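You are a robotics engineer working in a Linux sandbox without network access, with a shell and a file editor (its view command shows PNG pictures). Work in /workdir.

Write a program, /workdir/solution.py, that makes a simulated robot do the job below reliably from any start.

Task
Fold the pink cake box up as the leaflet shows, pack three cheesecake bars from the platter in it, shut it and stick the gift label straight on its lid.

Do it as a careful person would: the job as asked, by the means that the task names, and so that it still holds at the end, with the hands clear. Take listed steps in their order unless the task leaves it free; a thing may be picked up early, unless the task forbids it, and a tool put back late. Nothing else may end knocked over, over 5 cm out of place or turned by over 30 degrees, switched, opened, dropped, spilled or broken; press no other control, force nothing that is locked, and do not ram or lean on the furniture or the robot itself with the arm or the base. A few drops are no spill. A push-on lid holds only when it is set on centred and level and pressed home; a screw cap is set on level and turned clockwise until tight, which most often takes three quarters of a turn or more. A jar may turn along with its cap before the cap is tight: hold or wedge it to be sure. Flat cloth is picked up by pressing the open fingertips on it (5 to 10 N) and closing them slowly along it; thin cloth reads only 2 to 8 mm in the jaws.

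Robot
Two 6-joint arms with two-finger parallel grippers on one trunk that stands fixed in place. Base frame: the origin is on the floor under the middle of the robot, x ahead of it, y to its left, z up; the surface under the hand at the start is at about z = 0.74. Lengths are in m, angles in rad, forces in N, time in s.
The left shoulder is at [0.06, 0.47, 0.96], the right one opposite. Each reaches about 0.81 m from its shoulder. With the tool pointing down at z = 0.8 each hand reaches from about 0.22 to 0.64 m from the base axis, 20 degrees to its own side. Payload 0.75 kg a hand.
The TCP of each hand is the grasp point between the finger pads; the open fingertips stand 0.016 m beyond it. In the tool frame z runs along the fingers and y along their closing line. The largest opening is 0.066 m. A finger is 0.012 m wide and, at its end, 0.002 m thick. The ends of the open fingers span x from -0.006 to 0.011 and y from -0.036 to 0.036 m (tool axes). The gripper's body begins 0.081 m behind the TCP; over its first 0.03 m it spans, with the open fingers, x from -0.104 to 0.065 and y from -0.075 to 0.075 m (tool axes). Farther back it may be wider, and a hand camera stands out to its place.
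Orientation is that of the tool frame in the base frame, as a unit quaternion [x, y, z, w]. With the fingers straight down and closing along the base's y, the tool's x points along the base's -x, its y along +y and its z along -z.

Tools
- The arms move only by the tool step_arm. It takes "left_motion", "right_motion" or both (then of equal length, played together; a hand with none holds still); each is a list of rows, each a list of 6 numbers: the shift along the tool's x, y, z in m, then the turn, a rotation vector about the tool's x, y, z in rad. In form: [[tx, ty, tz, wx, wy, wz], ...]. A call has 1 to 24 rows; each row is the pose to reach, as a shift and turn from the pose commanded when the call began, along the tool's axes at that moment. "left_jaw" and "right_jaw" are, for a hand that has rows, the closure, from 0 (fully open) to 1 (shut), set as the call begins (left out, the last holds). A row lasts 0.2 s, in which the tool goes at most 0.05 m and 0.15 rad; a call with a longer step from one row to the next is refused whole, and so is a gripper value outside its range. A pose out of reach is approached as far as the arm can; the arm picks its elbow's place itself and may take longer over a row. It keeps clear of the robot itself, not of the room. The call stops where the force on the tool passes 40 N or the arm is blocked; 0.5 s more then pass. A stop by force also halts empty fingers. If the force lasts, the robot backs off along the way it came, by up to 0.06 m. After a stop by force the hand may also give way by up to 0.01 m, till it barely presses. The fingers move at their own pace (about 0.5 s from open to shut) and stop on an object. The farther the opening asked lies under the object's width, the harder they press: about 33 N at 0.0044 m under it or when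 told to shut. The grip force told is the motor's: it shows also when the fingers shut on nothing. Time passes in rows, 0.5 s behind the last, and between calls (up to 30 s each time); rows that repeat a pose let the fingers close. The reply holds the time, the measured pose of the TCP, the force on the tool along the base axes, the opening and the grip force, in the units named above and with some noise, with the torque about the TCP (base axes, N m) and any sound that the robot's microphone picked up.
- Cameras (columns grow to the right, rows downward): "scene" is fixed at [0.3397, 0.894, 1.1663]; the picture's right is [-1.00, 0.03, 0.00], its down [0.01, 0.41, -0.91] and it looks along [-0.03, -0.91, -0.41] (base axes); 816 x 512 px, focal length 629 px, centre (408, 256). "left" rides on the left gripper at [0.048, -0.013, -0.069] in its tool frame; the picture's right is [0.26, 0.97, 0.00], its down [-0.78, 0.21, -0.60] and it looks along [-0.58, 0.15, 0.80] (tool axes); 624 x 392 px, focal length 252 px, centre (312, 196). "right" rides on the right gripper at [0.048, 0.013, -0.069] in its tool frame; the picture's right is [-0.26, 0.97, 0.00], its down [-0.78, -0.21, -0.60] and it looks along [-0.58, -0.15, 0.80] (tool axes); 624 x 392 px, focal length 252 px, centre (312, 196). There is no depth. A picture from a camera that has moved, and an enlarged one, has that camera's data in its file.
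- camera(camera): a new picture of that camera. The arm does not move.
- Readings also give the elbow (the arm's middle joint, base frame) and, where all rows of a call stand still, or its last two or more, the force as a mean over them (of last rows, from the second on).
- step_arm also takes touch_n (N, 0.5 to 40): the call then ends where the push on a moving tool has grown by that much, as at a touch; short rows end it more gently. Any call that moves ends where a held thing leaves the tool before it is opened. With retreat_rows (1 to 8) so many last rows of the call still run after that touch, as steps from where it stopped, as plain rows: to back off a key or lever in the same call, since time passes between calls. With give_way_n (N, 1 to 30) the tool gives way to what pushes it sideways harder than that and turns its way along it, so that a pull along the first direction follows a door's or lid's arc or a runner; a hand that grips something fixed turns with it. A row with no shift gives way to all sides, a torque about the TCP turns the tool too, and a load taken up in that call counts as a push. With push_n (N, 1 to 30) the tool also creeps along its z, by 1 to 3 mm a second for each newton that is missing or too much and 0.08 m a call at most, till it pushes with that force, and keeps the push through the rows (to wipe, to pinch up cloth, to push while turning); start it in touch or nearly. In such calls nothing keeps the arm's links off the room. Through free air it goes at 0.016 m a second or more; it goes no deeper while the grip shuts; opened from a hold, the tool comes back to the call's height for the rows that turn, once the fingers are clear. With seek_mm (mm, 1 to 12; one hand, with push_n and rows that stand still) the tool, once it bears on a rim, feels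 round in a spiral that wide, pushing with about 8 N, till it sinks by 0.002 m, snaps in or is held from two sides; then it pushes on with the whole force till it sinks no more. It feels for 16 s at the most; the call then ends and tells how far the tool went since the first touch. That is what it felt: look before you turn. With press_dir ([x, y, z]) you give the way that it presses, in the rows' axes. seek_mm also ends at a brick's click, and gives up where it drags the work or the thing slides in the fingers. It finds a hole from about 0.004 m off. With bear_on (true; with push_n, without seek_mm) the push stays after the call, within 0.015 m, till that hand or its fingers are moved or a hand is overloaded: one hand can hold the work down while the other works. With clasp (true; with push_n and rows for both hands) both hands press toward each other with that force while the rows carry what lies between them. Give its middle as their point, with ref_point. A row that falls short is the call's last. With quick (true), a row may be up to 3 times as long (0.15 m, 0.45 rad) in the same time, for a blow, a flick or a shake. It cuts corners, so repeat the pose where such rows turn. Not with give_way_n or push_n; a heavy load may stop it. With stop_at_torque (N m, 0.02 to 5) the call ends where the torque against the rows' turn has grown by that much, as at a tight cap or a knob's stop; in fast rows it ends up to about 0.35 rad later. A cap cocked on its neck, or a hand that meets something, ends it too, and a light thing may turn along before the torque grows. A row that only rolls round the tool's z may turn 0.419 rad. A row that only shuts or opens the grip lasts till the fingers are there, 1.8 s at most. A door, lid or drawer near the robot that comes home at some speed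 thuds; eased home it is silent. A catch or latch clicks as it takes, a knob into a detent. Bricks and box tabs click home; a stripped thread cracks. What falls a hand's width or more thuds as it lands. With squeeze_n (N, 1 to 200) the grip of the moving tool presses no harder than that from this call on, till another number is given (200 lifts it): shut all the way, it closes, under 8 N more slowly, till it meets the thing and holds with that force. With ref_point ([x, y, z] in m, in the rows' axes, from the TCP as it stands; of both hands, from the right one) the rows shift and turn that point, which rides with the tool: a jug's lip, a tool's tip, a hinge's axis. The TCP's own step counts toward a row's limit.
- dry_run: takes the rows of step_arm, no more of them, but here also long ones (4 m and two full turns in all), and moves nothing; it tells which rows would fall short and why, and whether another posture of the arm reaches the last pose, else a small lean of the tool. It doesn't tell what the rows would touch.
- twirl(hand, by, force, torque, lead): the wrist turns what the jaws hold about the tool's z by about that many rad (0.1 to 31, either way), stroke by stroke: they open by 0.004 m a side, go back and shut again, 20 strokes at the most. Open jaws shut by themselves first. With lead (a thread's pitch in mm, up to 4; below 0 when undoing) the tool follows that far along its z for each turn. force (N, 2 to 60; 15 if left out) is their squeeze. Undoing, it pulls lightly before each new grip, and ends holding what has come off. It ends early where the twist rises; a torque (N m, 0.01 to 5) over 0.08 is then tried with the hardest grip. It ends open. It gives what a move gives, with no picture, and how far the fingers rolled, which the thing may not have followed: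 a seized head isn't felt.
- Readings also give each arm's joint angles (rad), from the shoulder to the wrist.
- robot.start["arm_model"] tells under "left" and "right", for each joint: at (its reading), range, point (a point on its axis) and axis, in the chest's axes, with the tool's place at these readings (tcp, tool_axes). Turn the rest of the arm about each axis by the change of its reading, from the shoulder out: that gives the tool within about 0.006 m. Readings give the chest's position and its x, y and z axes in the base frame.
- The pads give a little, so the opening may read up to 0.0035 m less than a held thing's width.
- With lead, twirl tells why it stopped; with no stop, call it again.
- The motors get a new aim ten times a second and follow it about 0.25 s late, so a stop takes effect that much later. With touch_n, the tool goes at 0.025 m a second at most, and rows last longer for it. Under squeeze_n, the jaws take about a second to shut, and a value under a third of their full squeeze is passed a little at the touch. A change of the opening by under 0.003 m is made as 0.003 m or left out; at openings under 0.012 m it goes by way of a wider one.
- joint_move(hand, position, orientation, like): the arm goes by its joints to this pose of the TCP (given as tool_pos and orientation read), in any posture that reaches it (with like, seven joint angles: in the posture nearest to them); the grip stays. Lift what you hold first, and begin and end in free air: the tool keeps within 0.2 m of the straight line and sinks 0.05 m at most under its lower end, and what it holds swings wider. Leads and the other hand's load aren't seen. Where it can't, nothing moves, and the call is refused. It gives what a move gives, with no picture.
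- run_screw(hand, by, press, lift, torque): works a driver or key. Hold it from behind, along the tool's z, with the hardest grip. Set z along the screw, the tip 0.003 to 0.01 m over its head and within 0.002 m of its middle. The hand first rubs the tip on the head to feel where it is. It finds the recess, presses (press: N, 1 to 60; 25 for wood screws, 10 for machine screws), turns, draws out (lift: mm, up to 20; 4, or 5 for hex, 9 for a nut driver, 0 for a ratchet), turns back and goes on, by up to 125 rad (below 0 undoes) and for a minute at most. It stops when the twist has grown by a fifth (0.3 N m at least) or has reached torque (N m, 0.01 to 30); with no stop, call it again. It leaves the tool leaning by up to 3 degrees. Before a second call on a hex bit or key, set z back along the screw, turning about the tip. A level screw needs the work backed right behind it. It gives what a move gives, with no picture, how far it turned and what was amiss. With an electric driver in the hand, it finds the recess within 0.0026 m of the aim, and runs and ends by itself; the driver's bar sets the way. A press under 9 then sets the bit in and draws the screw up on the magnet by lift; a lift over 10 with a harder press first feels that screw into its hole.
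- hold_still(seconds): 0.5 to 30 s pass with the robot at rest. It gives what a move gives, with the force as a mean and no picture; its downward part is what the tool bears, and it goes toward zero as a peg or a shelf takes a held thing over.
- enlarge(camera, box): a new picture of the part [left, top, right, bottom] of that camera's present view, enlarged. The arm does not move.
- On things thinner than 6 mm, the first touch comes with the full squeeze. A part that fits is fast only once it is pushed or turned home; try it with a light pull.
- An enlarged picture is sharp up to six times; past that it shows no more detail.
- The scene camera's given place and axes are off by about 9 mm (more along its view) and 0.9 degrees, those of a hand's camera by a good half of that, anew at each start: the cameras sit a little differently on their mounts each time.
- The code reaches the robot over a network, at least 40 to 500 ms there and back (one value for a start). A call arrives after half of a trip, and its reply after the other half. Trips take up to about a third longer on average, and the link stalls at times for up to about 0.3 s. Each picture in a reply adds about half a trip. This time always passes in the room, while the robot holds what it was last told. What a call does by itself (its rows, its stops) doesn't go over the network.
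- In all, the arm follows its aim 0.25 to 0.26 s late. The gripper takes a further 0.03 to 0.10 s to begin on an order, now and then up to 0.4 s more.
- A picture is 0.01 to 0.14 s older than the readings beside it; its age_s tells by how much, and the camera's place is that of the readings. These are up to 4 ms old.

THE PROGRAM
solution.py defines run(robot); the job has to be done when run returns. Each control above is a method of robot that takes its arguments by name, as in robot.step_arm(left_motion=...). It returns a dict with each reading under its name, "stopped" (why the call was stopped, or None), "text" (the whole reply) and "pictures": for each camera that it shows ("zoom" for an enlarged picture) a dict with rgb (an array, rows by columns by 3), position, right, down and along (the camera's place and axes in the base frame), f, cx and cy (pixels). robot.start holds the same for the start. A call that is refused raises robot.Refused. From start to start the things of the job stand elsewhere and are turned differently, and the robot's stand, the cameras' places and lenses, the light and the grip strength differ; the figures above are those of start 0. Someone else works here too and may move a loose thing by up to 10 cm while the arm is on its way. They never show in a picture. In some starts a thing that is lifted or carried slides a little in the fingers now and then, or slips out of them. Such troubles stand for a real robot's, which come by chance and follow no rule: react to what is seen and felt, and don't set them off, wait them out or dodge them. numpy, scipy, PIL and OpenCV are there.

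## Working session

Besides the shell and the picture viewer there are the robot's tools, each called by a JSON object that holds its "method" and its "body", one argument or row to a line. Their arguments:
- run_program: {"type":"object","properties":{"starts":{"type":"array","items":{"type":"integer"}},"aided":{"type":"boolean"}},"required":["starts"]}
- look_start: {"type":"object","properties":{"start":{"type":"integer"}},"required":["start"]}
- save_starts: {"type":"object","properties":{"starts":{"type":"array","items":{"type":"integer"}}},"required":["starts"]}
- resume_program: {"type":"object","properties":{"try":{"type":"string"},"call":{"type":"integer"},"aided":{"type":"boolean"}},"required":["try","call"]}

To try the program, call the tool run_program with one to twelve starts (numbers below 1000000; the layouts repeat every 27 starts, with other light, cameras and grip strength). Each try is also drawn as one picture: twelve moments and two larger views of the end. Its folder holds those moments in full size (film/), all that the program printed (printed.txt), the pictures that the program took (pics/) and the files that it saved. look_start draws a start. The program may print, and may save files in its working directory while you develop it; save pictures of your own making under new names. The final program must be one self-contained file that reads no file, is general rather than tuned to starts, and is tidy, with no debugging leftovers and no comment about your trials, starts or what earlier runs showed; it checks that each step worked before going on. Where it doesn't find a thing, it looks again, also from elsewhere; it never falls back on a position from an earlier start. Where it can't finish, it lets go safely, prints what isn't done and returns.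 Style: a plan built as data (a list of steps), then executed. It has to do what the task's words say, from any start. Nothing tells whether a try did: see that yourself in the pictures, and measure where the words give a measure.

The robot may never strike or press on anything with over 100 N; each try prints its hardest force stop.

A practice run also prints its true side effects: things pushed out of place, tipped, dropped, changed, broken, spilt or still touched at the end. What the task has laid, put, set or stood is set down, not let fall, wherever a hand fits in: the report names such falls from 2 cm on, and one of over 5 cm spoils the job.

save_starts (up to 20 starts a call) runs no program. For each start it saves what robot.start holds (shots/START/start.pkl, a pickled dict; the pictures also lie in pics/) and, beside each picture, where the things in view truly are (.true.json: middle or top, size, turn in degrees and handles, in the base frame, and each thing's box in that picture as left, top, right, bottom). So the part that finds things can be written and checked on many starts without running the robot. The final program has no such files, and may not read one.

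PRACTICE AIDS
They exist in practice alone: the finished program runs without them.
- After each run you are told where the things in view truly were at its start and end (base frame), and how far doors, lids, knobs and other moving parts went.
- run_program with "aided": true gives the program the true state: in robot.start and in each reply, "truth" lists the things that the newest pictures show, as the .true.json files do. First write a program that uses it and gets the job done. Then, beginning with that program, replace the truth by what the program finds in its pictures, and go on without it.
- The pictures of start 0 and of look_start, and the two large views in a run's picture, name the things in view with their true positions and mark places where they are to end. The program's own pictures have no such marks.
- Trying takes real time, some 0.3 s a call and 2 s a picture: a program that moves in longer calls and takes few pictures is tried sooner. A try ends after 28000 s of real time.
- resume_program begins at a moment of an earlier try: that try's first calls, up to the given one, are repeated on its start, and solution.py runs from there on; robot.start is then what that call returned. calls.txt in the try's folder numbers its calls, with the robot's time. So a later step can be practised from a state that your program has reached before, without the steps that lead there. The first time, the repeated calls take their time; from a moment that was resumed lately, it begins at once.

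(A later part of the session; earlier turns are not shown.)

```bash
cd /workdir; cat > solution.py <<'E'
def run(robot):
    r = robot.start; print(r['text'][:900])
    r = robot.hold_still(seconds=1); print(r['right_ft_force'], r['right_tool_pos'], r['left_tool_pos'])
    r = robot.step_arm(right_motion=[[0]*6]*2); print(r['right_ft_force'], r['right_tool_pos'], r['left_tool_pos'])
E
grep -n "^38[2-5]\b" runs/060_start5/calls.txt | cut -c1-200
```

```text
382:382 643.8 s step_arm
383:383 645.1 s step_arm
384:384 646.0 s step_arm
385:385 647.5 s step_arm
```

{"method": "resume_program", "body": {
  "try": "runs/060_start5",
  "call": 385
}}

```text
start 5: the program ran to its end; ended at 650 s after 2 calls; force stops 0; side effects: cakebox is still touched; cakebox left side is still touched; cakebox left inner is still touched; picture: runs/061_start5/film.png
truly, at the start (base frame, m): pink cake box middle [0.286, 0.003, 0.741], turned -90.0 degrees; cheesecake bar middle [0.465, 0.371, 0.758], turned 20.0 degrees; pink cake box inside top [0.29, 0.003, 0.743], turned -90.0 degrees; cheesecake bar middle [0.493, 0.299, 0.758], turned 25.0 degrees; cheesecake bar middle [0.436, 0.444, 0.758], turned 24.0 degrees; gift label middle [0.562, -0.331, 0.815], turned -124.0 degrees; platter middle [0.465, 0.371, 0.743], turned 22.0 degrees; pink cake box right outer wall middle [0.287, -0.122, 0.741], turned to -0.0 degrees (shut 90.0, open 0.0); pink cake box right wall top middle [0.287, -0.157, 0.741], turned to 0.0 degrees (shut 90.0, open 0.0); pink cake box right front ear middle [0.2, -0.112, 0.741], turned to -0.0 degrees (shut 90.0, open 0.0); pink cake box front wall middle [0.199, 0.003, 0.741], turned to -0.0 degrees (shut 90.0, open 0.0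); pink cake box right back ear middle [0.373, -0.111, 0.741], turned to 0.0 degrees (shut 90.0, open 0.0); pink cake box back wall middle [0.374, 0.004, 0.741], turned to -0.0 degrees (shut 90.0, open 0.0); pink cake box right inner wall middle [0.287, -0.191, 0.741], turned to 0.0 degrees (shut 90.0, open 0.0); pink cake box right lid wing middle [0.462, -0.101, 0.741], turned to 0.0 degrees (shut 90.0, open 0.0); pink cake box left outer wall middle [0.286, 0.128, 0.741], turned to -0.0 degrees (shut 90.0, open 0.0)
truly, at the end (base frame, m): pink cake box middle [0.356, 0.0, 0.741], turned -83.0 degrees; cheesecake bar middle [0.465, 0.371, 0.758], turned 20.0 degrees; cheesecake bar middle [0.436, 0.444, 0.758], turned 24.0 degrees; gift label middle [0.562, -0.331, 0.815], turned -124.0 degrees; pink cake box left wall top middle [0.344, 0.091, 0.806], turned to 72.9 degrees (shut 90.0, open 0.0); pink cake box left inner wall middle [0.346, 0.075, 0.779], turned to 82.8 degrees (shut 90.0, open 0.0); pink cake box left outer wall middle [0.344, 0.093, 0.773], turned to 88.6 degrees (shut 90.0, open 0.0); pink cake box right front ear middle [0.331, -0.099, 0.775], turned to 76.6 degrees (shut 90.0, open 0.0); pink cake box front wall middle [0.295, -0.007, 0.772], turned to 81.4 degrees (shut 90.0, open 0.0); pink cake box right back ear middle [0.404, -0.088, 0.775], turned to 82.1 degrees (shut 90.0, open 0.0); pink cake box right outer wall middle [0.371, -0.124, 0.742], turned to 0.4 degrees (shut 90.0, open 0.0); pink cake box back wall middle [0.417, 0.008, 0.773], turned to 81.4 degrees (shut 90.0, open 0.0); pink cake box right wall top middle [0.376, -0.158, 0.742], turned to 1.1 degrees (shut 90.0, open 0.0); pink cake box left lid wing middle [0.417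, 0.114, 0.858], turned to 0.2 degrees (shut 90.0, open 0.0); pink cake box right inner wall middle [0.38, -0.19, 0.754], turned to 22.1 degrees (shut 90.0, open 0.0); pink cake box lid middle [0.43, 0.009, 0.858], turned to -0.7 degrees (shut 90.0, open 0.0)
truly, parts that move: pink cake box right outer wall turns from 90 (shut) to 0 (open) degrees: -0 at the start, -0 to 0.4 on the way, 0.4 at the end; pink cake box right wall top turns from 90 (shut) to 0 (open) degrees: 0 at the start, 0 to 1.2 on the way, 1.1 at the end; pink cake box right front ear turns from 90 (shut) to 0 (open) degrees: -0 at the start, -0 to 76.7 on the way, 76.6 at the end; pink cake box front wall turns from 90 (shut) to 0 (open) degrees: -0 at the start, -0 to 87.5 on the way, 81.4 at the end; pink cake box right back ear turns from 90 (shut) to 0 (open) degrees: 0 at the start, 0 to 82.2 on the way, 82.1 at the end; pink cake box back wall turns from 90 (shut) to 0 (open) degrees: -0 at the start, -0 to 89 on the way, 81.4 at the end; pink cake box right inner wall turns from 90 (shut) to 0 (open) degrees: 0 at the start, 0 to 22.1 on the way, 22.1 at the end; pink cake box right lid wing turns from 90 (shut) to 0 (open) degrees: 0 at the start, 0 to 0.1 on the way, 0.1 at the end
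time_s: 647.5
left_tool_pos: [0.3301, 0.0743, 0.795]
left_orientation: [0.996, 0.069, -0.05, 0.041]
left_ft_force: [-0.5, 0.7, 2.2]
left_ft_torque: [-0.02, -0.05, 0.0]
left_gripper_width: 0.0229
left_finger_force: 2.4
left_joint angles: [0.92, 0.649, 0.0, 1.525, -2.986, -0.96, 0.969]
left_elbow: [0.1989, 0.288, 1.1632]
right_tool_pos: [0.3396, -0.0572, 0.7595]
right_orientation: [0.681, 0.731, 0.011, -0.042]
right_ft_force: [-0.5, -1.6, 4.7]
right_ft_torque: [-0.04, -0.03, -0.03]
right_gripper_width: 0.0
right_finger_force: 26.3
right_joint angles: [0.942, 0.761, 0.0, 1.443, 0.103, 0.908, 2.381]
right_elbow: [0.2069, -0.2679, 1.136]
left joints allow a turn about the tool's z of: [4.014, -1.047]
chest position: [-0.0001, 0.0001, 0.9602]
chest axes: [[1.0, 0.0, 0.0001], [0.0, 1.0, 0.0], [-0.0001, 0.0, 1.0]]
stopped in row 1 (left hand): the held thing left the tool; the commanded pose is 
[-0.3, 0.1, 1.2] [0.3396, -0.0572, 0.7596] [0.3301, 0.0742, 0.795]
[-0.7, -0.8, 1.4] [0.3396, -0.0572, 0.7597] [0.3301, 0.0742, 0.795]
```

```bash
cd /workdir && ls && cat mk.sh && wc -l src/*.py && cat src/a_kin.py src/b_arm.py
```

```text
chk.py
ck
dev
lay.py
mk.sh
mont.py
pics
runs
shots
solution.py
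src
start0
cd /workdir && cat src/a_kin.py src/b_arm.py src/exp.py src/dev.py > solution.py && python3 -c "import solution"
  125 src/a_kin.py
  165 src/b_arm.py
   56 src/dev.py
  258 src/exp.py
  604 total
import cv2
import numpy as np
from scipy.optimize import least_squares
from scipy.spatial.transform import Rotation

MM = 0.001
UP = np.array([0.0, 0.0, 1.0])
inv = np.linalg.inv
norm = np.linalg.norm


def unit(v):
    return np.asarray(v, float) / norm(v)


def turn(vector):
    """Rotation matrix of a rotation vector."""
    return cv2.Rodrigues(np.asarray(vector, float))[0]


def turn_of(R):
    """Rotation vector of a rotation matrix."""
    return Rotation.from_matrix(R).as_rotvec()


def pose(p=(0, 0, 0), R=np.eye(3)):
    T = np.eye(4)
    T[:3, :3], T[:3, 3] = R, p
    return T


def apply(T, points):
    return np.asarray(points, float) @ T[:3, :3].T + T[:3, 3]


def about(point, axis, degrees):
    """The motion that turns about a line."""
    R = turn(np.asarray(axis, float) * np.radians(degrees))
    return pose(np.asarray(point, float) - R @ point, R)


def blend(A, B, t):
    R = A[:3, :3] @ turn(t * turn_of(A[:3, :3].T @ B[:3, :3]))
    return pose(A[:3, 3] + t * (B[:3, 3] - A[:3, 3]), R)


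def axes(z, x):
    """Right-handed axes with this z and an x as near as can be to the given one."""
    z = unit(z)
    x = unit(np.asarray(x, float) - z * np.dot(x, z))
    return np.column_stack([x, np.cross(z, x), z])


def cosd(a):
    return np.cos(np.radians(a))


def sind(a):
    return np.sin(np.radians(a))


def wrap(degrees, period=360):
    return (degrees + period / 2) % period - period / 2


JOINTS = [0, 1, 3, 4, 5, 6]


class Chain:
    """Kinematics of one arm."""

    def __init__(self, model, chest):
        self.at = np.array(model['at'])[JOINTS]
        self.range = np.array(model['range'])[JOINTS]
        self.points = apply(chest, np.array(model['point'])[JOINTS])
        self.axes = np.array([unit(chest[:3, :3] @ model['axis'][j]) for j in JOINTS])
        R = Rotation.from_matrix(np.array(model['tool_axes']).T).as_matrix()
        self.tool = chest @ pose(model['tcp'], R)

    def forward(self, q):
        """Tool pose and Jacobian."""
        T, points, lines = np.eye(4), [], []
        for p, a, angle in zip(self.points, self.axes, q - self.at):
            points.append(apply(T, p))
            lines.append(T[:3, :3] @ a)
            R = turn(a * angle)
            T = T @ pose(p - R @ p, R)
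        T = T @ self.tool
        lines = np.array(lines)
        return T, np.vstack([np.cross(lines, T[:3, 3] - points).T, lines.T])

    def fk(self, q):
        return self.forward(q)[0]

    def ik(self, goal, q, free=False):
        """Joint angles near q for a pose, and by how much they miss it."""
        for _ in range(40):
            T, J = self.forward(q)
            miss = np.r_[goal[:3, 3] - T[:3, 3], turn_of(goal[:3, :3] @ T[:3, :3].T)]
            if np.abs(miss).max() < 1e-5:
                break
            step = np.linalg.solve(J.T @ J + 1e-5 * np.eye(6), J.T @ miss)
            q = q + step * min(1, 0.4 / np.abs(step).max())
            q = q if free else np.clip(q, *self.range.T)
        return q, norm(miss[:3]) + 0.1 * norm(miss[3:])

    def place(self, point, q):
        """The same wrist angles, with the first three joints set to bring the tool to a point."""
        for _ in range(12):
            T, J = self.forward(q)
            A = J[:3, :3]
            q = q + np.r_[np.linalg.solve(A.T @ A + 1e-3 * np.eye(3), A.T @ (point - T[:3, 3])), 0, 0, 0]
        return np.clip(q, *self.range.T)

    def posture(self, goal, flipped=False):
        """Joint angles for a pose with the elbow up and the wrist bent down, or else turned over."""
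        out = goal[:3, 3] - 0.2 * goal[:3, 2] - self.points[1]
        q = np.array([np.arctan2(out[1], out[0]) * self.axes[0, 2], 0.4, 1.2, 0, 1.4, 0])
        T, J = self.forward(q)
        level = turn(np.cross(goal[:3, 2], T[:3, 2])) @ goal[:3, 0]
        q[5] = np.arctan2(level @ T[:3, 1], level @ T[:3, 0]) * (J[3:, 5] @ T[:3, 2])
        q = self.ik(goal, q, free=True)[0]
        if flipped:
            q[3:] = q[3] + np.pi, -q[4], q[5] + np.pi
        return self.ik(goal, np.clip(wrap(q, 2 * np.pi), *self.range.T))


TIP = np.array([0.004, 0.0, 0.016])                  # middle of the fingertips, tool frame
STIFFNESS = np.array([80, 250, 220, 70, 103, 12.0])  # of the joints, N m / rad
DEAD_BAND = np.radians([0.3, 0.62, 0.4, 0.12, 0.1, 0.3])
SAG = np.radians([0, 1.8, 1.5, 0, 0, 0])             # per metre of lever


class Trouble(Exception):
    """A step did not go as it should."""


class Arm:
    """One arm. `offset` corrects its joint readings, `push` is a force that it is to exert."""

    def __init__(self, name, start):
        self.name = name
        chest = pose(start['chest position'], np.array(start['chest axes']).T)
        self.chain = Chain(start['arm_model'][name], chest)
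        self.offset, self.bias, self.heading = np.zeros(6), np.zeros(6), np.zeros(6)
        self.read(start)
        self.rest()

    def read(self, reply):
        get = lambda key: np.array(reply[f'{self.name}_{key}'])
        self.raw = pose(get('tool_pos'), Rotation.from_quat(get('orientation')).as_matrix())
        self.q = get('joint angles')[JOINTS]
        J, lever = self.levers(self.q)
        torques = J.T @ np.r_[get('ft_force'), get('ft_torque')]
        trust = 1 / (STIFFNESS * DEAD_BAND + 0.1)
        self.force = np.linalg.lstsq(lever.T * trust[:, None], torques * trust, rcond=None)[0]
        self.width = float(get('gripper_width'))

    def levers(self, q):
        """Jacobians of the tool and of the fingertips."""
        T, J = self.chain.forward(q)
        return J, J[:3] + np.cross(J[3:].T, T[:3, :3] @ TIP).T

    def rest(self):
        """Take the place where the arm stands as its command."""
        self.command, self.goal, self.q_goal = self.raw, self.pose, self.q
        self.push = self.pushed = np.zeros(3)

    @property
    def pose(self):
        return self.chain.fk(self.q + self.offset) @ inv(self.chain.fk(self.q)) @ self.raw

    @property
    def tip(self):
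        return apply(self.pose, TIP)

    def lead(self, path):
        """Commands that lead the soft joints along a path of true poses."""
        q, heading, commands = self.q_goal, self.heading, []
        for T, push in zip(path, np.linspace(self.pushed, self.push, len(path) + 1)[1:]):
            true, miss = self.chain.ik(T, q + self.offset)
            if miss > 0.004:
                raise Trouble(f'the {self.name} arm cannot reach {T[:3, 3].round(3)}')
            heading = np.clip(heading + (true - self.offset - q) / np.radians(0.15), -1, 1)
            q = true - self.offset
            J, lever = self.levers(q)
            ahead = heading * DEAD_BAND + SAG * J[2] + lever.T @ push / STIFFNESS
            commands.append(self.chain.fk(q + ahead + self.bias))
        return commands, q, heading


def subdivide(paths, step, angle):
    """Cut paths of equal length into common short rows; their first poses are left out."""
    rows = {arm: [] for arm in paths}
    for legs in zip(*(zip(path, path[1:]) for path in paths.values())):
        size = max(max(norm(B[:3, 3] - A[:3, 3]) / step, norm(turn_of(A[:3, :3].T @ B[:3, :3])) / angle)
                   for A, B in legs)
        count = max(1, int(np.ceil(size - 1e-6)))
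        for arm, (A, B) in zip(paths, legs):
            rows[arm] += [blend(A, B, (i + 1) / count) for i in range(count)]
    return rows


class Robot:
    """Both arms, moved in true poses."""

    def __init__(self, api):
        self.api = api
        self.left, self.right = Arm('left', api.start), Arm('right', api.start)
        self.arms = (self.left, self.right)
        self.heard = ''

    def note(self, reply):
        for arm in self.arms:
            arm.read(reply)
        self.heard += ' '.join(line for line in reply['text'].split('\n') if line.startswith('heard'))
        return reply

    def sync(self, arm, q=None):
        """Make the robot's commanded pose known, where the arm stands or at these joint angles."""
        T, q = (arm.raw, arm.q) if q is None else (arm.chain.fk(q), q)
        self.note(self.api.joint_move(hand=arm.name, position=T[:3, 3].tolist(), like=np.insert(q, 2, 0).tolist(),
                                      orientation=Rotation.from_matrix(T[:3, :3]).as_quat().tolist()))
        arm.rest()
        arm.command = T

    def wait(self, seconds):
        self.note(self.api.hold_still(seconds=seconds))

    def move(self, paths, jaws=None, step=0.03, learn=False, **options):
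        """Play paths of equal length together, in rows of at most `step` metres."""
        paths = subdivide({arm: [arm.goal, *path] for arm, path in paths.items()}, step, 0.13)
        plans = {arm: arm.lead(path) for arm, path in paths.items()}
        rows = subdivide({arm: [arm.command, *plans[arm][0]] for arm in paths}, 0.048, 0.145)
        while any(rows.values()):
            call = dict(options)
            for arm in rows:
                steps = [inv(arm.command) @ T for T in rows[arm][:24]]
                call[arm.name + '_motion'] = [np.r_[T[:3, 3], turn_of(T[:3, :3])].tolist() for T in steps]
                if jaws and arm in jaws:
                    call[arm.name + '_jaw'] = float(np.clip(1 - jaws[arm] / 66, 0, 1))
            reply = self.note(self.api.step_arm(**call))
            if reply['stopped'] or 'out of reach' in reply['text']:
                for arm in self.arms if reply['stopped'] else rows:
                    arm.rest()
                raise Trouble(f'a move fell short: {reply["stopped"] or "out of reach"}')
            for arm in rows:
                arm.command, rows[arm] = rows[arm][:24][-1], rows[arm][24:]
        for arm, (_, q, heading) in plans.items():
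            arm.goal, arm.q_goal, arm.heading, arm.pushed = paths[arm][-1], q, heading, arm.push
            if learn:
                arm.bias += 0.7 * np.clip(q - arm.q, -0.02, 0.02)

    def go(self, arm, *path, jaw=None, push=None, **options):
        """Move one arm; `jaw` is the opening in mm, `push` the force to build up on the way."""
        if push is not None:
            arm.push = push * np.ones(3)
        self.move({arm: list(path)}, None if jaw is None else {arm: jaw}, **options)

    def settle(self, arm, *path, **options):
        """Move through free air and take up what the arm falls short by."""
        self.go(arm, *path, learn=True, **options)
        for _ in range(2):
            if norm(arm.tip - apply(arm.goal, TIP)) > 1.5 * MM:
                self.go(arm, arm.goal, learn=True)

    def insist(self, arm, *path, along, most=8, within=1.0, **options):
        """Move against a spring, and push as hard as it takes to get there in one direction."""
        self.go(arm, *path, **options)
        for _ in range(3):
            short = (apply(arm.goal, TIP) - arm.tip) @ along
            if abs(short) < within * MM:
                break
            give = ((along @ arm.levers(arm.q)[1]) ** 2 / STIFFNESS).sum()
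            force = arm.push @ along
            self.go(arm, arm.goal, push=arm.push + along * (np.clip(force + 0.8 * short / give, -most, most) - force))

    def swing(self, arm, goal, flipped=False, jaw=None):
        """Go straight to a pose, turning the wrist the way that its ranges allow."""
        q, miss = arm.chain.posture(goal, flipped)
        if miss > 0.004:
            raise Trouble(f'the {arm.name} arm cannot reach {goal[:3, 3].round(3)}')
        here = arm.q_goal + arm.offset
        path = [arm.chain.place((1 - t) * arm.goal[:3, 3] + t * goal[:3, 3], here + t * (q - here))
                for t in np.linspace(0, 1, 3 + int(np.abs(q - here).max() / 0.5))[1:-1]]
        if here[4] * q[4] < 0:
            for stage in path + [q]:
                self.sync(arm, stage - arm.offset)
            path = []
        self.go(arm, *map(arm.chain.fk, path), goal, jaw=jaw)
```

```bash
cd /workdir && cat src/exp.py src/dev.py
```

```text
class Job:
    def __init__(self, api):
        self.bot = Robot(api)

    def setup(self):
        b = self.bot
        b.right.offset = np.radians([1.01, -0.12, 0.15, -2.37, -0.8, 0.4]); b.left.offset = np.radians([0.44, -0.2, 0.55, -0.21, -1.87, -1.38])
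        b.sync(b.left); b.sync(b.right)
        self.locate()

    def locate(self):
        self.box = true_box()

    def way(self, *v):
        return self.box[:3, :3] @ np.array(v, float)

    def at(self, tip, lean=(0, 0), mount=(0, -1), local=TIP):
        R = axes(-self.way(*np.tan(np.radians(lean)), 1), -self.way(*mount, 0))
        return pose(apply(self.box, np.array(tip, float) * MM) - R @ local, R)

    def where(self, arm, local=TIP):
        return apply(inv(self.box), apply(arm.pose, local)) / MM

    def hold(self, arm, x, y, lean, mount=(0, -1), force=18, high=90):
        b = self.bot
        b.swing(arm, self.at((x, y, high), lean, mount), jaw=0)
        b.settle(arm, self.at((x, y, 15), lean, mount))
        b.go(arm, self.at((x, y, 5), lean, mount))
        b.go(arm, arm.goal, arm.goal, push=-force * UP)
        if abs(arm.force[2] - force) > 3:
            b.go(arm, arm.goal, push=arm.push + (arm.force[2] - force) * UP)
        print('  hold', self.where(arm).round(1), arm.force)

    def let_go(self, arm, rise=80):
        self.bot.go(arm, arm.goal, push=0)
        self.bot.go(arm, pose(UP * rise * MM) @ arm.goal)

    def shift(self, x, y, yaw):
        b = self.bot; L, R = b.arms; force = 9
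        self.hold(L, -180, 0, (0, 0), (1, 0), force=force); self.hold(R, 180, 0, (0, 0), (-1, 0), force=force)
        goal = pose([x, y, 0.74], turn(UP * np.radians(yaw)))
        grips = {a: inv(self.box) @ a.goal for a in b.arms}
        n = int(max(norm(apply(goal @ g, TIP) - a.tip) for a, g in grips.items()) / 0.025) + 1
        for k in range(n):
            B = blend(self.box, goal, (k + 1) / n)
            for a, g in grips.items():
                way = apply(B @ g, TIP) - apply(a.goal, TIP)
                a.push = 0.5 * force * way / max(norm(way), 0.005) + UP * (a.push[2] + 0.5 * (a.force[2] - force))
            b.move({a: [B @ g] for a, g in grips.items()}, step=0.008)
            print('  dragged', [((a.tip - apply(a.goal, TIP)) / MM).round(1) for a in b.arms], L.force, R.force)
        for a in b.arms: a.push = np.zeros(3)
        b.move({a: [pose(UP * 0.01) @ a.goal] for a in b.arms})
        b.move({a: [pose(UP * 0.07) @ a.goal] for a in b.arms}); self.locate()

    def rock(self, arm, hinge, out, length, mount, top=50, press=22, squeeze=12, gap=4, tilt=-2.0, then=None):
        b = self.bot; out = np.array([*out, 0.0]); hinge = np.array([*hinge, 0.0])
        R0 = self.at(hinge, (0, 0), mount)[:3, :3]
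        side = np.sign(R0[:, 1] @ self.way(*out)); axis = np.cross(self.way(*out), UP)
        def A(inner, width, a):
            R = turn(axis * np.radians(a)) @ R0
            return pose(inner - R @ (TIP - np.array([0, side * (width / 2 + 1) * MM, 0])), R)
        fingers = lambda: [self.where(arm, TIP + np.array([0, s * side * arm.width / 2, 0])) - hinge for s in (-1, 1)]
        o = []
        def W():
            i, e = fingers()
            o.append(f'[{i @ out:.1f},{i[2]:.1f} {e @ out:.1f},{e[2]:.1f} w{arm.width / MM:.1f} F{arm.force @ self.way(*out):.0f},{arm.force[2]:.0f} T{np.array(b.api.last[arm.name + "_ft_torque"]) @ axis:.2f} {ang()}]')
        start = apply(self.box, (hinge + (length + gap - 67) * out + 2.8 * UP) * MM)
        b.swing(arm, A(start + 0.05 * UP, 66, tilt), jaw=66)
        b.settle(arm, A(start + 0.008 * UP, 66, tilt)); W()
        b.go(arm, A(start, 66, tilt)); b.go(arm, arm.goal, arm.goal, push=-press * UP); W()
        b.go(arm, *[arm.goal] * 6, jaw=0, squeeze_n=squeeze); W()
        w = arm.width / MM
        pivot = apply(arm.pose, TIP - np.array([0, side * (w / 2 + 1) * MM, 0])); pivot[2] = start[2]
        for a in (10, 25, top):
            b.go(arm, *[A(pivot, w, x) for x in np.linspace(a - 9, a, 3)], push=-0.7 * press * UP); W()
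        b.wait(3)
        if then: then()
        b.go(arm, A(pivot, w, top - 10), A(pivot, w, top / 2))
        b.go(arm, A(pivot + 0.003 * UP, w, top / 2), arm.goal, push=0, jaw=66)
        b.go(arm, pose(0.06 * (UP + 0.2 * self.way(*out))) @ A(pivot, w, top / 2))
        b.api.camera(camera=arm.name); print('  rock', o[2], o[-1], ang()); self.locate()

    def show(self, arm, lo=TIP):
        print('  ', self.where(arm, lo).round(1), arm.force, ang())


    def peek(self, arm, cam='scene'):
        self.bot.api.camera(camera=cam); x = THINGS['pink cake box']
        print('  ', *self.where(arm).round().astype(int), 'F', *arm.force.round().astype(int), ang(), '|', *(np.array(x['centre']) * 1000).round().astype(int), int(x['yaw']), x['tilt'])

    def back_ear(self, s, e, a=90, tilt=0, back=0, up=0, rho=17, r=36, phi=36):
        X, Y = np.eye(3)[:2]
        T = self.box @ about(np.array([0, -56.5, 0]) * MM, X, tilt) @ about(np.array([0, 56.5, 1.4]) * MM, X, a) @ about(np.array([s * 90, 0, 1.4]) * MM, Y, -s * e)
        R = axes((-s * cosd(phi), -sind(phi), 0), (s * sind(phi), -cosd(phi), 0))
        return pose(UP * up * MM) @ T @ pose(np.array([s * (90 + rho), 56.5 + r, 1.4]) * MM - R @ (TIP + [0, 0, back * MM]), R)

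    def seesaw(self):
        b = self.bot; L, R = b.arms
        G = lambda **k: self.back_ear(-1, 20, 0, 30, **k)
        b.swing(L, G(back=90, up=100), True)
        b.go(L, G(back=70, up=30), jaw=66)
        b.swing(R, self.at((30, -92, 80), (20, 18), (-1, 0)), jaw=0)
        b.go(R, self.at((30, -88, 42), (20, 18), (-1, 0)))
        b.go(R, self.at((30, -97, 25), (20, 18), (-1, 0)), self.at((30, -102, 5), (20, 18), (-1, 0)), step=0.008, push=-6 * UP)
        b.settle(L, G(back=60, up=-5))
        b.go(L, G(up=-5), step=0.015)
        b.go(L, *[G()] * 5, jaw=0, squeeze_n=200); self.peek(L); print(L.width)
        b.go(R, self.at((30, -100, 50), (20, 5), (-1, 0)), self.at((220, -90, 140), (20, 5), (-1, 0)), push=0)

    def back_wall(self):
        b = self.bot; L, R = b.arms
        G = lambda a: self.back_ear(-1, np.clip(30 * (90 - a) / 60, -22, 28), a)
        arc = lambda a, up=0, r=50: self.at((45, 56.5 + r * cosd(a), 3 + r * sind(a) + up), (12, 10), (1, 0))
        b.go(L, G(45), step=0.01)
        b.go(L, *[G(x) for x in range(60, 141, 10)], push=-6 * UP, step=0.01); self.peek(L)
        b.swing(R, self.at((200, 40, 120), (12, 10), (1, 0)), jaw=0)
        b.go(R, self.at((60, 40, 90), (12, 10), (1, 0))); b.settle(R, arc(136, 15)); b.go(R, arc(136), arc(140)); self.peek(R)
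        b.go(L, *[L.goal] * 2, jaw=36, push=0); self.peek(R)
        b.go(R, arc(147), arc(154), step=0.005, push=-12 * UP); self.peek(R)
        b.wait(6); self.peek(R)
        b.go(R, arc(147), arc(138), step=0.005, push=-3 * UP); self.peek(R)
        b.go(L, *[L.goal] * 5, jaw=0, push=-4 * UP); self.peek(L); print(L.width)
        b.go(R, arc(138, 20), self.at((60, 40, 90), (12, 10), (1, 0)), self.at((220, 0, 140), (12, 10), (1, 0)), push=0)
        b.go(L, *[G(x) for x in (130, 120, 108)], self.back_ear(-1, -3, 92), push=-3 * UP); self.peek(L)
        self.locate()
        hold = inv(self.box) @ L.goal
        self.box = pose([0.335, 0, 0.74], turn(UP * np.radians(-90)))
        b.go(L, self.box @ hold, step=0.01); self.peek(L)

    def fold_back_ear(self, s):
        b = self.bot; arm, other = self.hands(s)
        self.locate()
        self.hold(other, -s * 138, -25, (0, -10), (-s, 0), force=22)
        if s > 0:
            self.park(s); b.swing(arm, self.back_ear(s, 10, back=120, up=60), True)
            b.settle(arm, self.back_ear(s, -9, back=60), jaw=40)
            b.go(arm, self.back_ear(s, -9), step=0.015)
            b.go(arm, *[arm.goal] * 5, jaw=0, squeeze_n=200); self.peek(arm); print(arm.width)
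        b.go(arm, *[self.back_ear(s, e) for e in range(0, 141, 20)], push=0)
        b.wait(6); self.peek(arm)
        b.go(arm, *[self.back_ear(s, e) for e in (120, 100, 92)]); self.peek(arm)
        b.go(arm, *[arm.goal] * 2, jaw=24); self.peek(arm)
        b.go(arm, self.back_ear(s, 88, back=30, up=20), self.back_ear(s, 85, back=70, up=50)); self.peek(arm)
        b.swing(arm, self.on(s, (220, -80, 170)))
        self.let_go(other, 120); self.peek(arm); self.locate()

    def front2(self):
        self.rock(self.bot.right, (45, -56.5), (0, -1), 56.6, (-1, 0), 50)

    def hands(self, s):
        b = self.bot
        return (b.right, b.left) if s > 0 else (b.left, b.right)

    def on(self, s, tip, lean=(0, 0), mount=(0, -1), inner=0):
        T = self.at((s * tip[0], *tip[1:]), (s * lean[0], lean[1]), (s * mount[0], mount[1]))
        return pose(T[:3, 1] * np.sign(T[:3, 1] @ self.way(s, 0, 0)) * inner / 2 * MM) @ T

    def park(self, s):
        self.bot.swing(self.hands(s)[0], self.on(s, (250, -30, 160)))

    def side_rock(self, s, top=45):
        self.park(-s)
        self.rock(self.hands(s)[0], (s * 163.2, -10), (s, 0), 61, (0, -1), top)

    def front_push(self):
        b = self.bot; L, R = b.arms
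        self.hold(R, 138, 0, (18, 0), (1, 0), force=25)
        arc = lambda a, r, ly: self.at((35, -56.5 - r * cosd(a), 1 + r * sind(a)), (-15, ly), (0, -1))
        b.swing(L, self.at((35, -125, 90), (-15, 5), (0, -1)), jaw=0)
        b.go(L, self.at((35, -124, 16), (-15, 5), (0, -1))); self.peek(L)
        b.go(L, arc(25, 58, 5), arc(40, 52, 0), arc(55, 50, -5), arc(70, 50, -10), *[arc(a, 52, -12) for a in (85, 100, 115, 130, 145, 160)], step=0.008, push=-4 * UP); self.peek(L)
        b.wait(12); self.peek(L)
        b.go(L, *[arc(a, 52, -12) for a in (130, 110, 90, 70)], arc(65, 60, -10), arc(75, 110, -10), step=0.015, push=0)
        self.peek(L); self.locate()

    def fold_front_ear(self, s):
        b = self.bot; arm, other = self.hands(s)
        if s > 0:
            self.let_go(arm, 120); self.hold(other, -s * 138, -25, (0, -10), (-s, 0), force=22)
        G = lambda e, z=36, rho=30: self.on(s, (90 + rho * cosd(e), -57.5 + rho * sind(e), z), (0, 0), (-cosd(e), -sind(e)))
        b.swing(arm, G(0, 100), jaw=36); b.settle(arm, G(0, 75)); b.go(arm, G(0))
        b.go(arm, *[arm.goal] * 5, jaw=0, squeeze_n=200); self.peek(arm, arm.name); print(arm.width)
        b.go(arm, *[G(e) for e in (20, 40, 55, 70, 85, 100, 115, 130, 140)])
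        b.wait(8); self.peek(arm, arm.name)
        b.go(arm, *[G(e) for e in (120, 100, 90)])
        b.go(arm, *[arm.goal] * 2, jaw=24)
        b.go(arm, G(88, 110)); self.peek(arm); self.locate()

    def see(self, s):
        arm = self.hands(s)[0]; n = 'right' if s > 0 else 'left'; self.bot.api.camera(camera=arm.name)
        print('  ', *self.where(arm).round().astype(int), 'F', *arm.force.round().astype(int), *ang(n + ' outer wall', n + ' wall top', n + ' inner wall', 'front wall', n + ' front ear', n + ' back ear'), round(arm.width / MM, 1))

    def lift_side(self, s):
        b = self.bot; arm, other = self.hands(s)
        if other.push.any(): self.let_go(other, 110)
        if arm.push.any(): self.let_go(arm, 110)
        self.park(s); self.locate()
        self.hold(other, -s * 45, -22, (-s * 4, 0), (-s, 0), force=24, high=110)
        P = lambda x, z, w=0, lean=0: self.on(s, (x, -8, z), (lean, 0), inner=-w)
        b.swing(arm, P(230, 60, 40), jaw=40); b.settle(arm, P(230, 8, 40))
        b.go(arm, *[P(*x, 40) for x in ((219, 9), (211, 22), (199, 34), (183, 42), (170, 42))], step=0.008)
        b.go(arm, *[P(166, 42)] * 5, jaw=0, squeeze_n=200); self.see(s)
        Q = lambda o, lean, up=40, r=70: P(93.2 + r * cosd(o) + up * sind(lean), 1.4 + r * sind(o) + up * cosd(lean), 0, lean)
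        b.go(arm, *[Q(o, 0) for o in range(10, 91, 10)], step=0.012); self.see(s)
        b.wait(3)
        b.go(arm, Q(70, 10), Q(55, 15)); b.go(arm, *[arm.goal] * 2, jaw=56); self.see(s)

    def crease_top(self, s):
        b = self.bot; arm, other = self.hands(s)
        P = lambda x, z, w=0, lean=0: self.on(s, (x, -8, z), (lean, 0), inner=-w)
        Q = lambda o, lean, up=1.5, r=63.1: P(93.2 + r * cosd(o) + up * sind(lean), 1.4 + r * sind(o) + up * cosd(lean), 0, lean)
        b.settle(arm, Q(48, 15)); self.see(s)
        b.go(arm, Q(56, 15), Q(65, 15), jaw=20)
        b.go(arm, *[Q(70, 15)] * 4, jaw=0); self.see(s)
        b.go(arm, *[Q(*x) for x in ((60, 0), (55, -10), (45, -20), (35, -28), (27, -28))], step=0.008)
        b.wait(4); self.see(s)
        b.go(arm, Q(36, -22), Q(44, -15)); b.go(arm, *[arm.goal] * 2, jaw=30)
        b.go(arm, Q(44, -15, 80)); self.see(s)

    def roll(self, s, X=97):
        b = self.bot; arm, other = self.hands(s); inward = self.way(-s, 0, 0); w = 45
        P = lambda x, z, lean, w=w: self.on(s, (x, -22, z), (lean, max(0, 8 - lean / 2)), inner=-w)
        def see():
            f = [self.where(arm, TIP + [0, k * arm.width / 2, 0]) for k in (-1, 1)]
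            print('   fingers', *[p[[0, 2]].round(1) for p in f], 'push %.1f' % (arm.push @ inward), end=''); self.see(s)
        b.swing(arm, P(240, 85, 30, 64), True, jaw=64); b.settle(arm, P(205, 56, 33, 64))
        b.go(arm, P(150, 46, 33, 64), P(125, 42, 33, 64), step=0.008, push=2 * inward); see()
        b.go(arm, P(110, 44, 33, 64), step=0.008); see()
        w = 50
        b.go(arm, P(110, 46, 35, w)); b.go(arm, arm.goal, jaw=w); see()
        for z, lean in ((48, 35), (46, 26), (43, 18), (39, 10)):
            b.insist(arm, P(X, z, lean, w), along=inward, step=0.005); see()
        for w, z in ((41, 39), (32, 38), (23, 37)):
            b.go(arm, P(X - 1, z, 2, w)); b.insist(arm, arm.goal, arm.goal, jaw=w, along=inward); see()

    def seat(self, s):
        b = self.bot; arm, other = self.hands(s); inward = self.way(-s, 0, 0)
        P = lambda x, z, lean, w: self.on(s, (x, -22, z), (lean, max(0, 8 - lean / 2)), inner=-w)
        def see():
            f = [self.where(arm, TIP + [0, k * arm.width / 2, 0]) for k in (-1, 1)]
            print('   fingers', *[p[[0, 2]].round(1) for p in f], 'push %.1f' % (arm.push @ inward), b.heard, end=''); self.see(s)
        b.go(arm, P(90.3, 30, 2, 0), push=0); b.go(arm, arm.goal, arm.goal, jaw=7.2, squeeze_n=200); see()
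        for z in (22, 14, 8):
            b.go(arm, P(90.3, z, 2, 0), step=0.002); see()
        b.go(arm, P(90.3, 20, 2, 0), jaw=26); see()

    def press_top(self, s):
        b = self.bot; arm, other = self.hands(s)
        b.go(arm, pose(UP * 0.06) @ arm.goal); self.see(s)
        P = lambda z: self.on(s, (89, -12, z), (2, 7))
        b.go(arm, P(85), jaw=0); b.settle(arm, P(75)); b.go(arm, P(68)); self.see(s)
        for f in (12, 24):
            b.go(arm, P(67), P(67), push=-f * UP); print(b.heard, end=''); self.see(s)
        self.let_go(arm, 40); self.see(s)

PLAN = [('setup',), ('shift', 0.36, 0, -90)] * 3 + [('front2',), ('side_rock', -1), ('side_rock', 1), ('park', -1), ('seesaw',), ('back_wall',), ('fold_back_ear', -1), ('fold_back_ear', 1), ('front_push',), ('fold_front_ear', -1), ('fold_front_ear', 1), ('lift_side', -1), ('crease_top', -1), ('roll', -1), ('seat', -1), ('press_top', -1), ('lift_side', 1), ('crease_top', 1), ('roll', 1), ('seat', 1), ('press_top', 1)]

# ---------------- dev harness
import pickle, os, glob, re
np.set_printoptions(suppress=True, legacy='1.25', linewidth=200)
TR = {}; THINGS = {}; N = [0]
def soak(r):
    t = r.get('truth')
    if t is None: return
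    t = t['things'] if isinstance(t, dict) else t
    THINGS['bars'] = [x for x in t if x['name'] == 'cheesecake bar'] or THINGS.get('bars')
    for x in t:
        THINGS[x['name']] = x
    TR.clear()
    for x in t:
        if 'now' in x: TR[x['name'][14:]] = x['now']
class Proxy:
    def __init__(s, r): s._r = r; s.start = r.start; s.Refused = r.Refused; soak(r.start)
    def __getattr__(s, k):
        f = getattr(s._r, k)
        def g(**kw):
            N[0] += 1; r = f(**kw); soak(r); s.__dict__['last'] = r
            if 'time_s' in r: s.__dict__['time'] = r['time_s']
            m = [l for l in r.get('text', '').split('\n') if l.strip() and not re.match('(left_|right_|chest |time_s|truth|picture|Picture|scene|left:|right:|left joints allow|right joints allow)', l)]
            if m and k not in ('camera', 'enlarge', 'dry_run'): print('   TEXT', N[0], k, [l[:300] for l in m[:3]])
            return r
        return g
SHORT = lambda k: ''.join(w[0] for w in k.split()).upper()
def ang(*keys):
    if keys: return [TR.get(k) for k in keys]
    return ' '.join(f'{SHORT(k)}={v:.0f}' for k, v in sorted(TR.items()) if abs(v) > 1.5)
def true_box():
    x = THINGS['pink cake box']
    return pose([x['centre'][0], x['centre'][1], 0.74], turn(UP * np.radians(x['yaw'])))
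def key(r): return '/workdir/ck/%.2f_%.4f_%.4f.pkl' % (r['time_s'], r['left_tool_pos'][0], r['right_tool_pos'][0])
def checkpoint(job, i, name):
    api = job.bot.api; job.bot.wait(0.5); job.bot.api = None
    def plain(o): return {k: v for k, v in o.__dict__.items()}
    pickle.dump((i, N[0], {k: v for k, v in job.__dict__.items() if k != 'bot'}, [{k: v for k, v in a.__dict__.items() if k != 'chain'} for a in job.bot.arms], START[0], THINGS), open(key(api.last), 'wb'))
    job.bot.api = api
    b = THINGS.get('pink cake box')
    print(f'== call {N[0]} t={api.time:.0f} next {i}:{name} | {ang()} |', b and (b['centre'], b['yaw'], b['tilt']))
START = [None]
def run(robot):
    api = Proxy(robot); first = 0
    if robot.start['time_s'] > 0.2:
        c = sorted(glob.glob('/workdir/ck/*.pkl'), key=lambda f: sum(abs(float(a) - float(b)) * w for a, b, w in zip(os.path.basename(f)[:-4].split('_'), os.path.basename(key(robot.start))[:-4].split('_'), (1, 1000, 1000))))[0]
        first, N[0], jd, ad, st, th = pickle.load(open(c, 'rb')); print('resume', c, key(robot.start))
        api.start = START[0] = st; job = Job(api); job.__dict__.update(jd); THINGS.update(th); soak(robot.start)
        for a, d in zip(job.bot.arms, ad): a.__dict__.update(d); a.pushed = a.push
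    else:
        START[0] = {k: v for k, v in robot.start.items()}; job = Job(api)
    for i, (name, *args) in enumerate(PLAN):
        if i < first: continue
        if i > first: checkpoint(job, i, name)
        getattr(job, name)(*args)
    checkpoint(job, len(PLAN), 'end')
```

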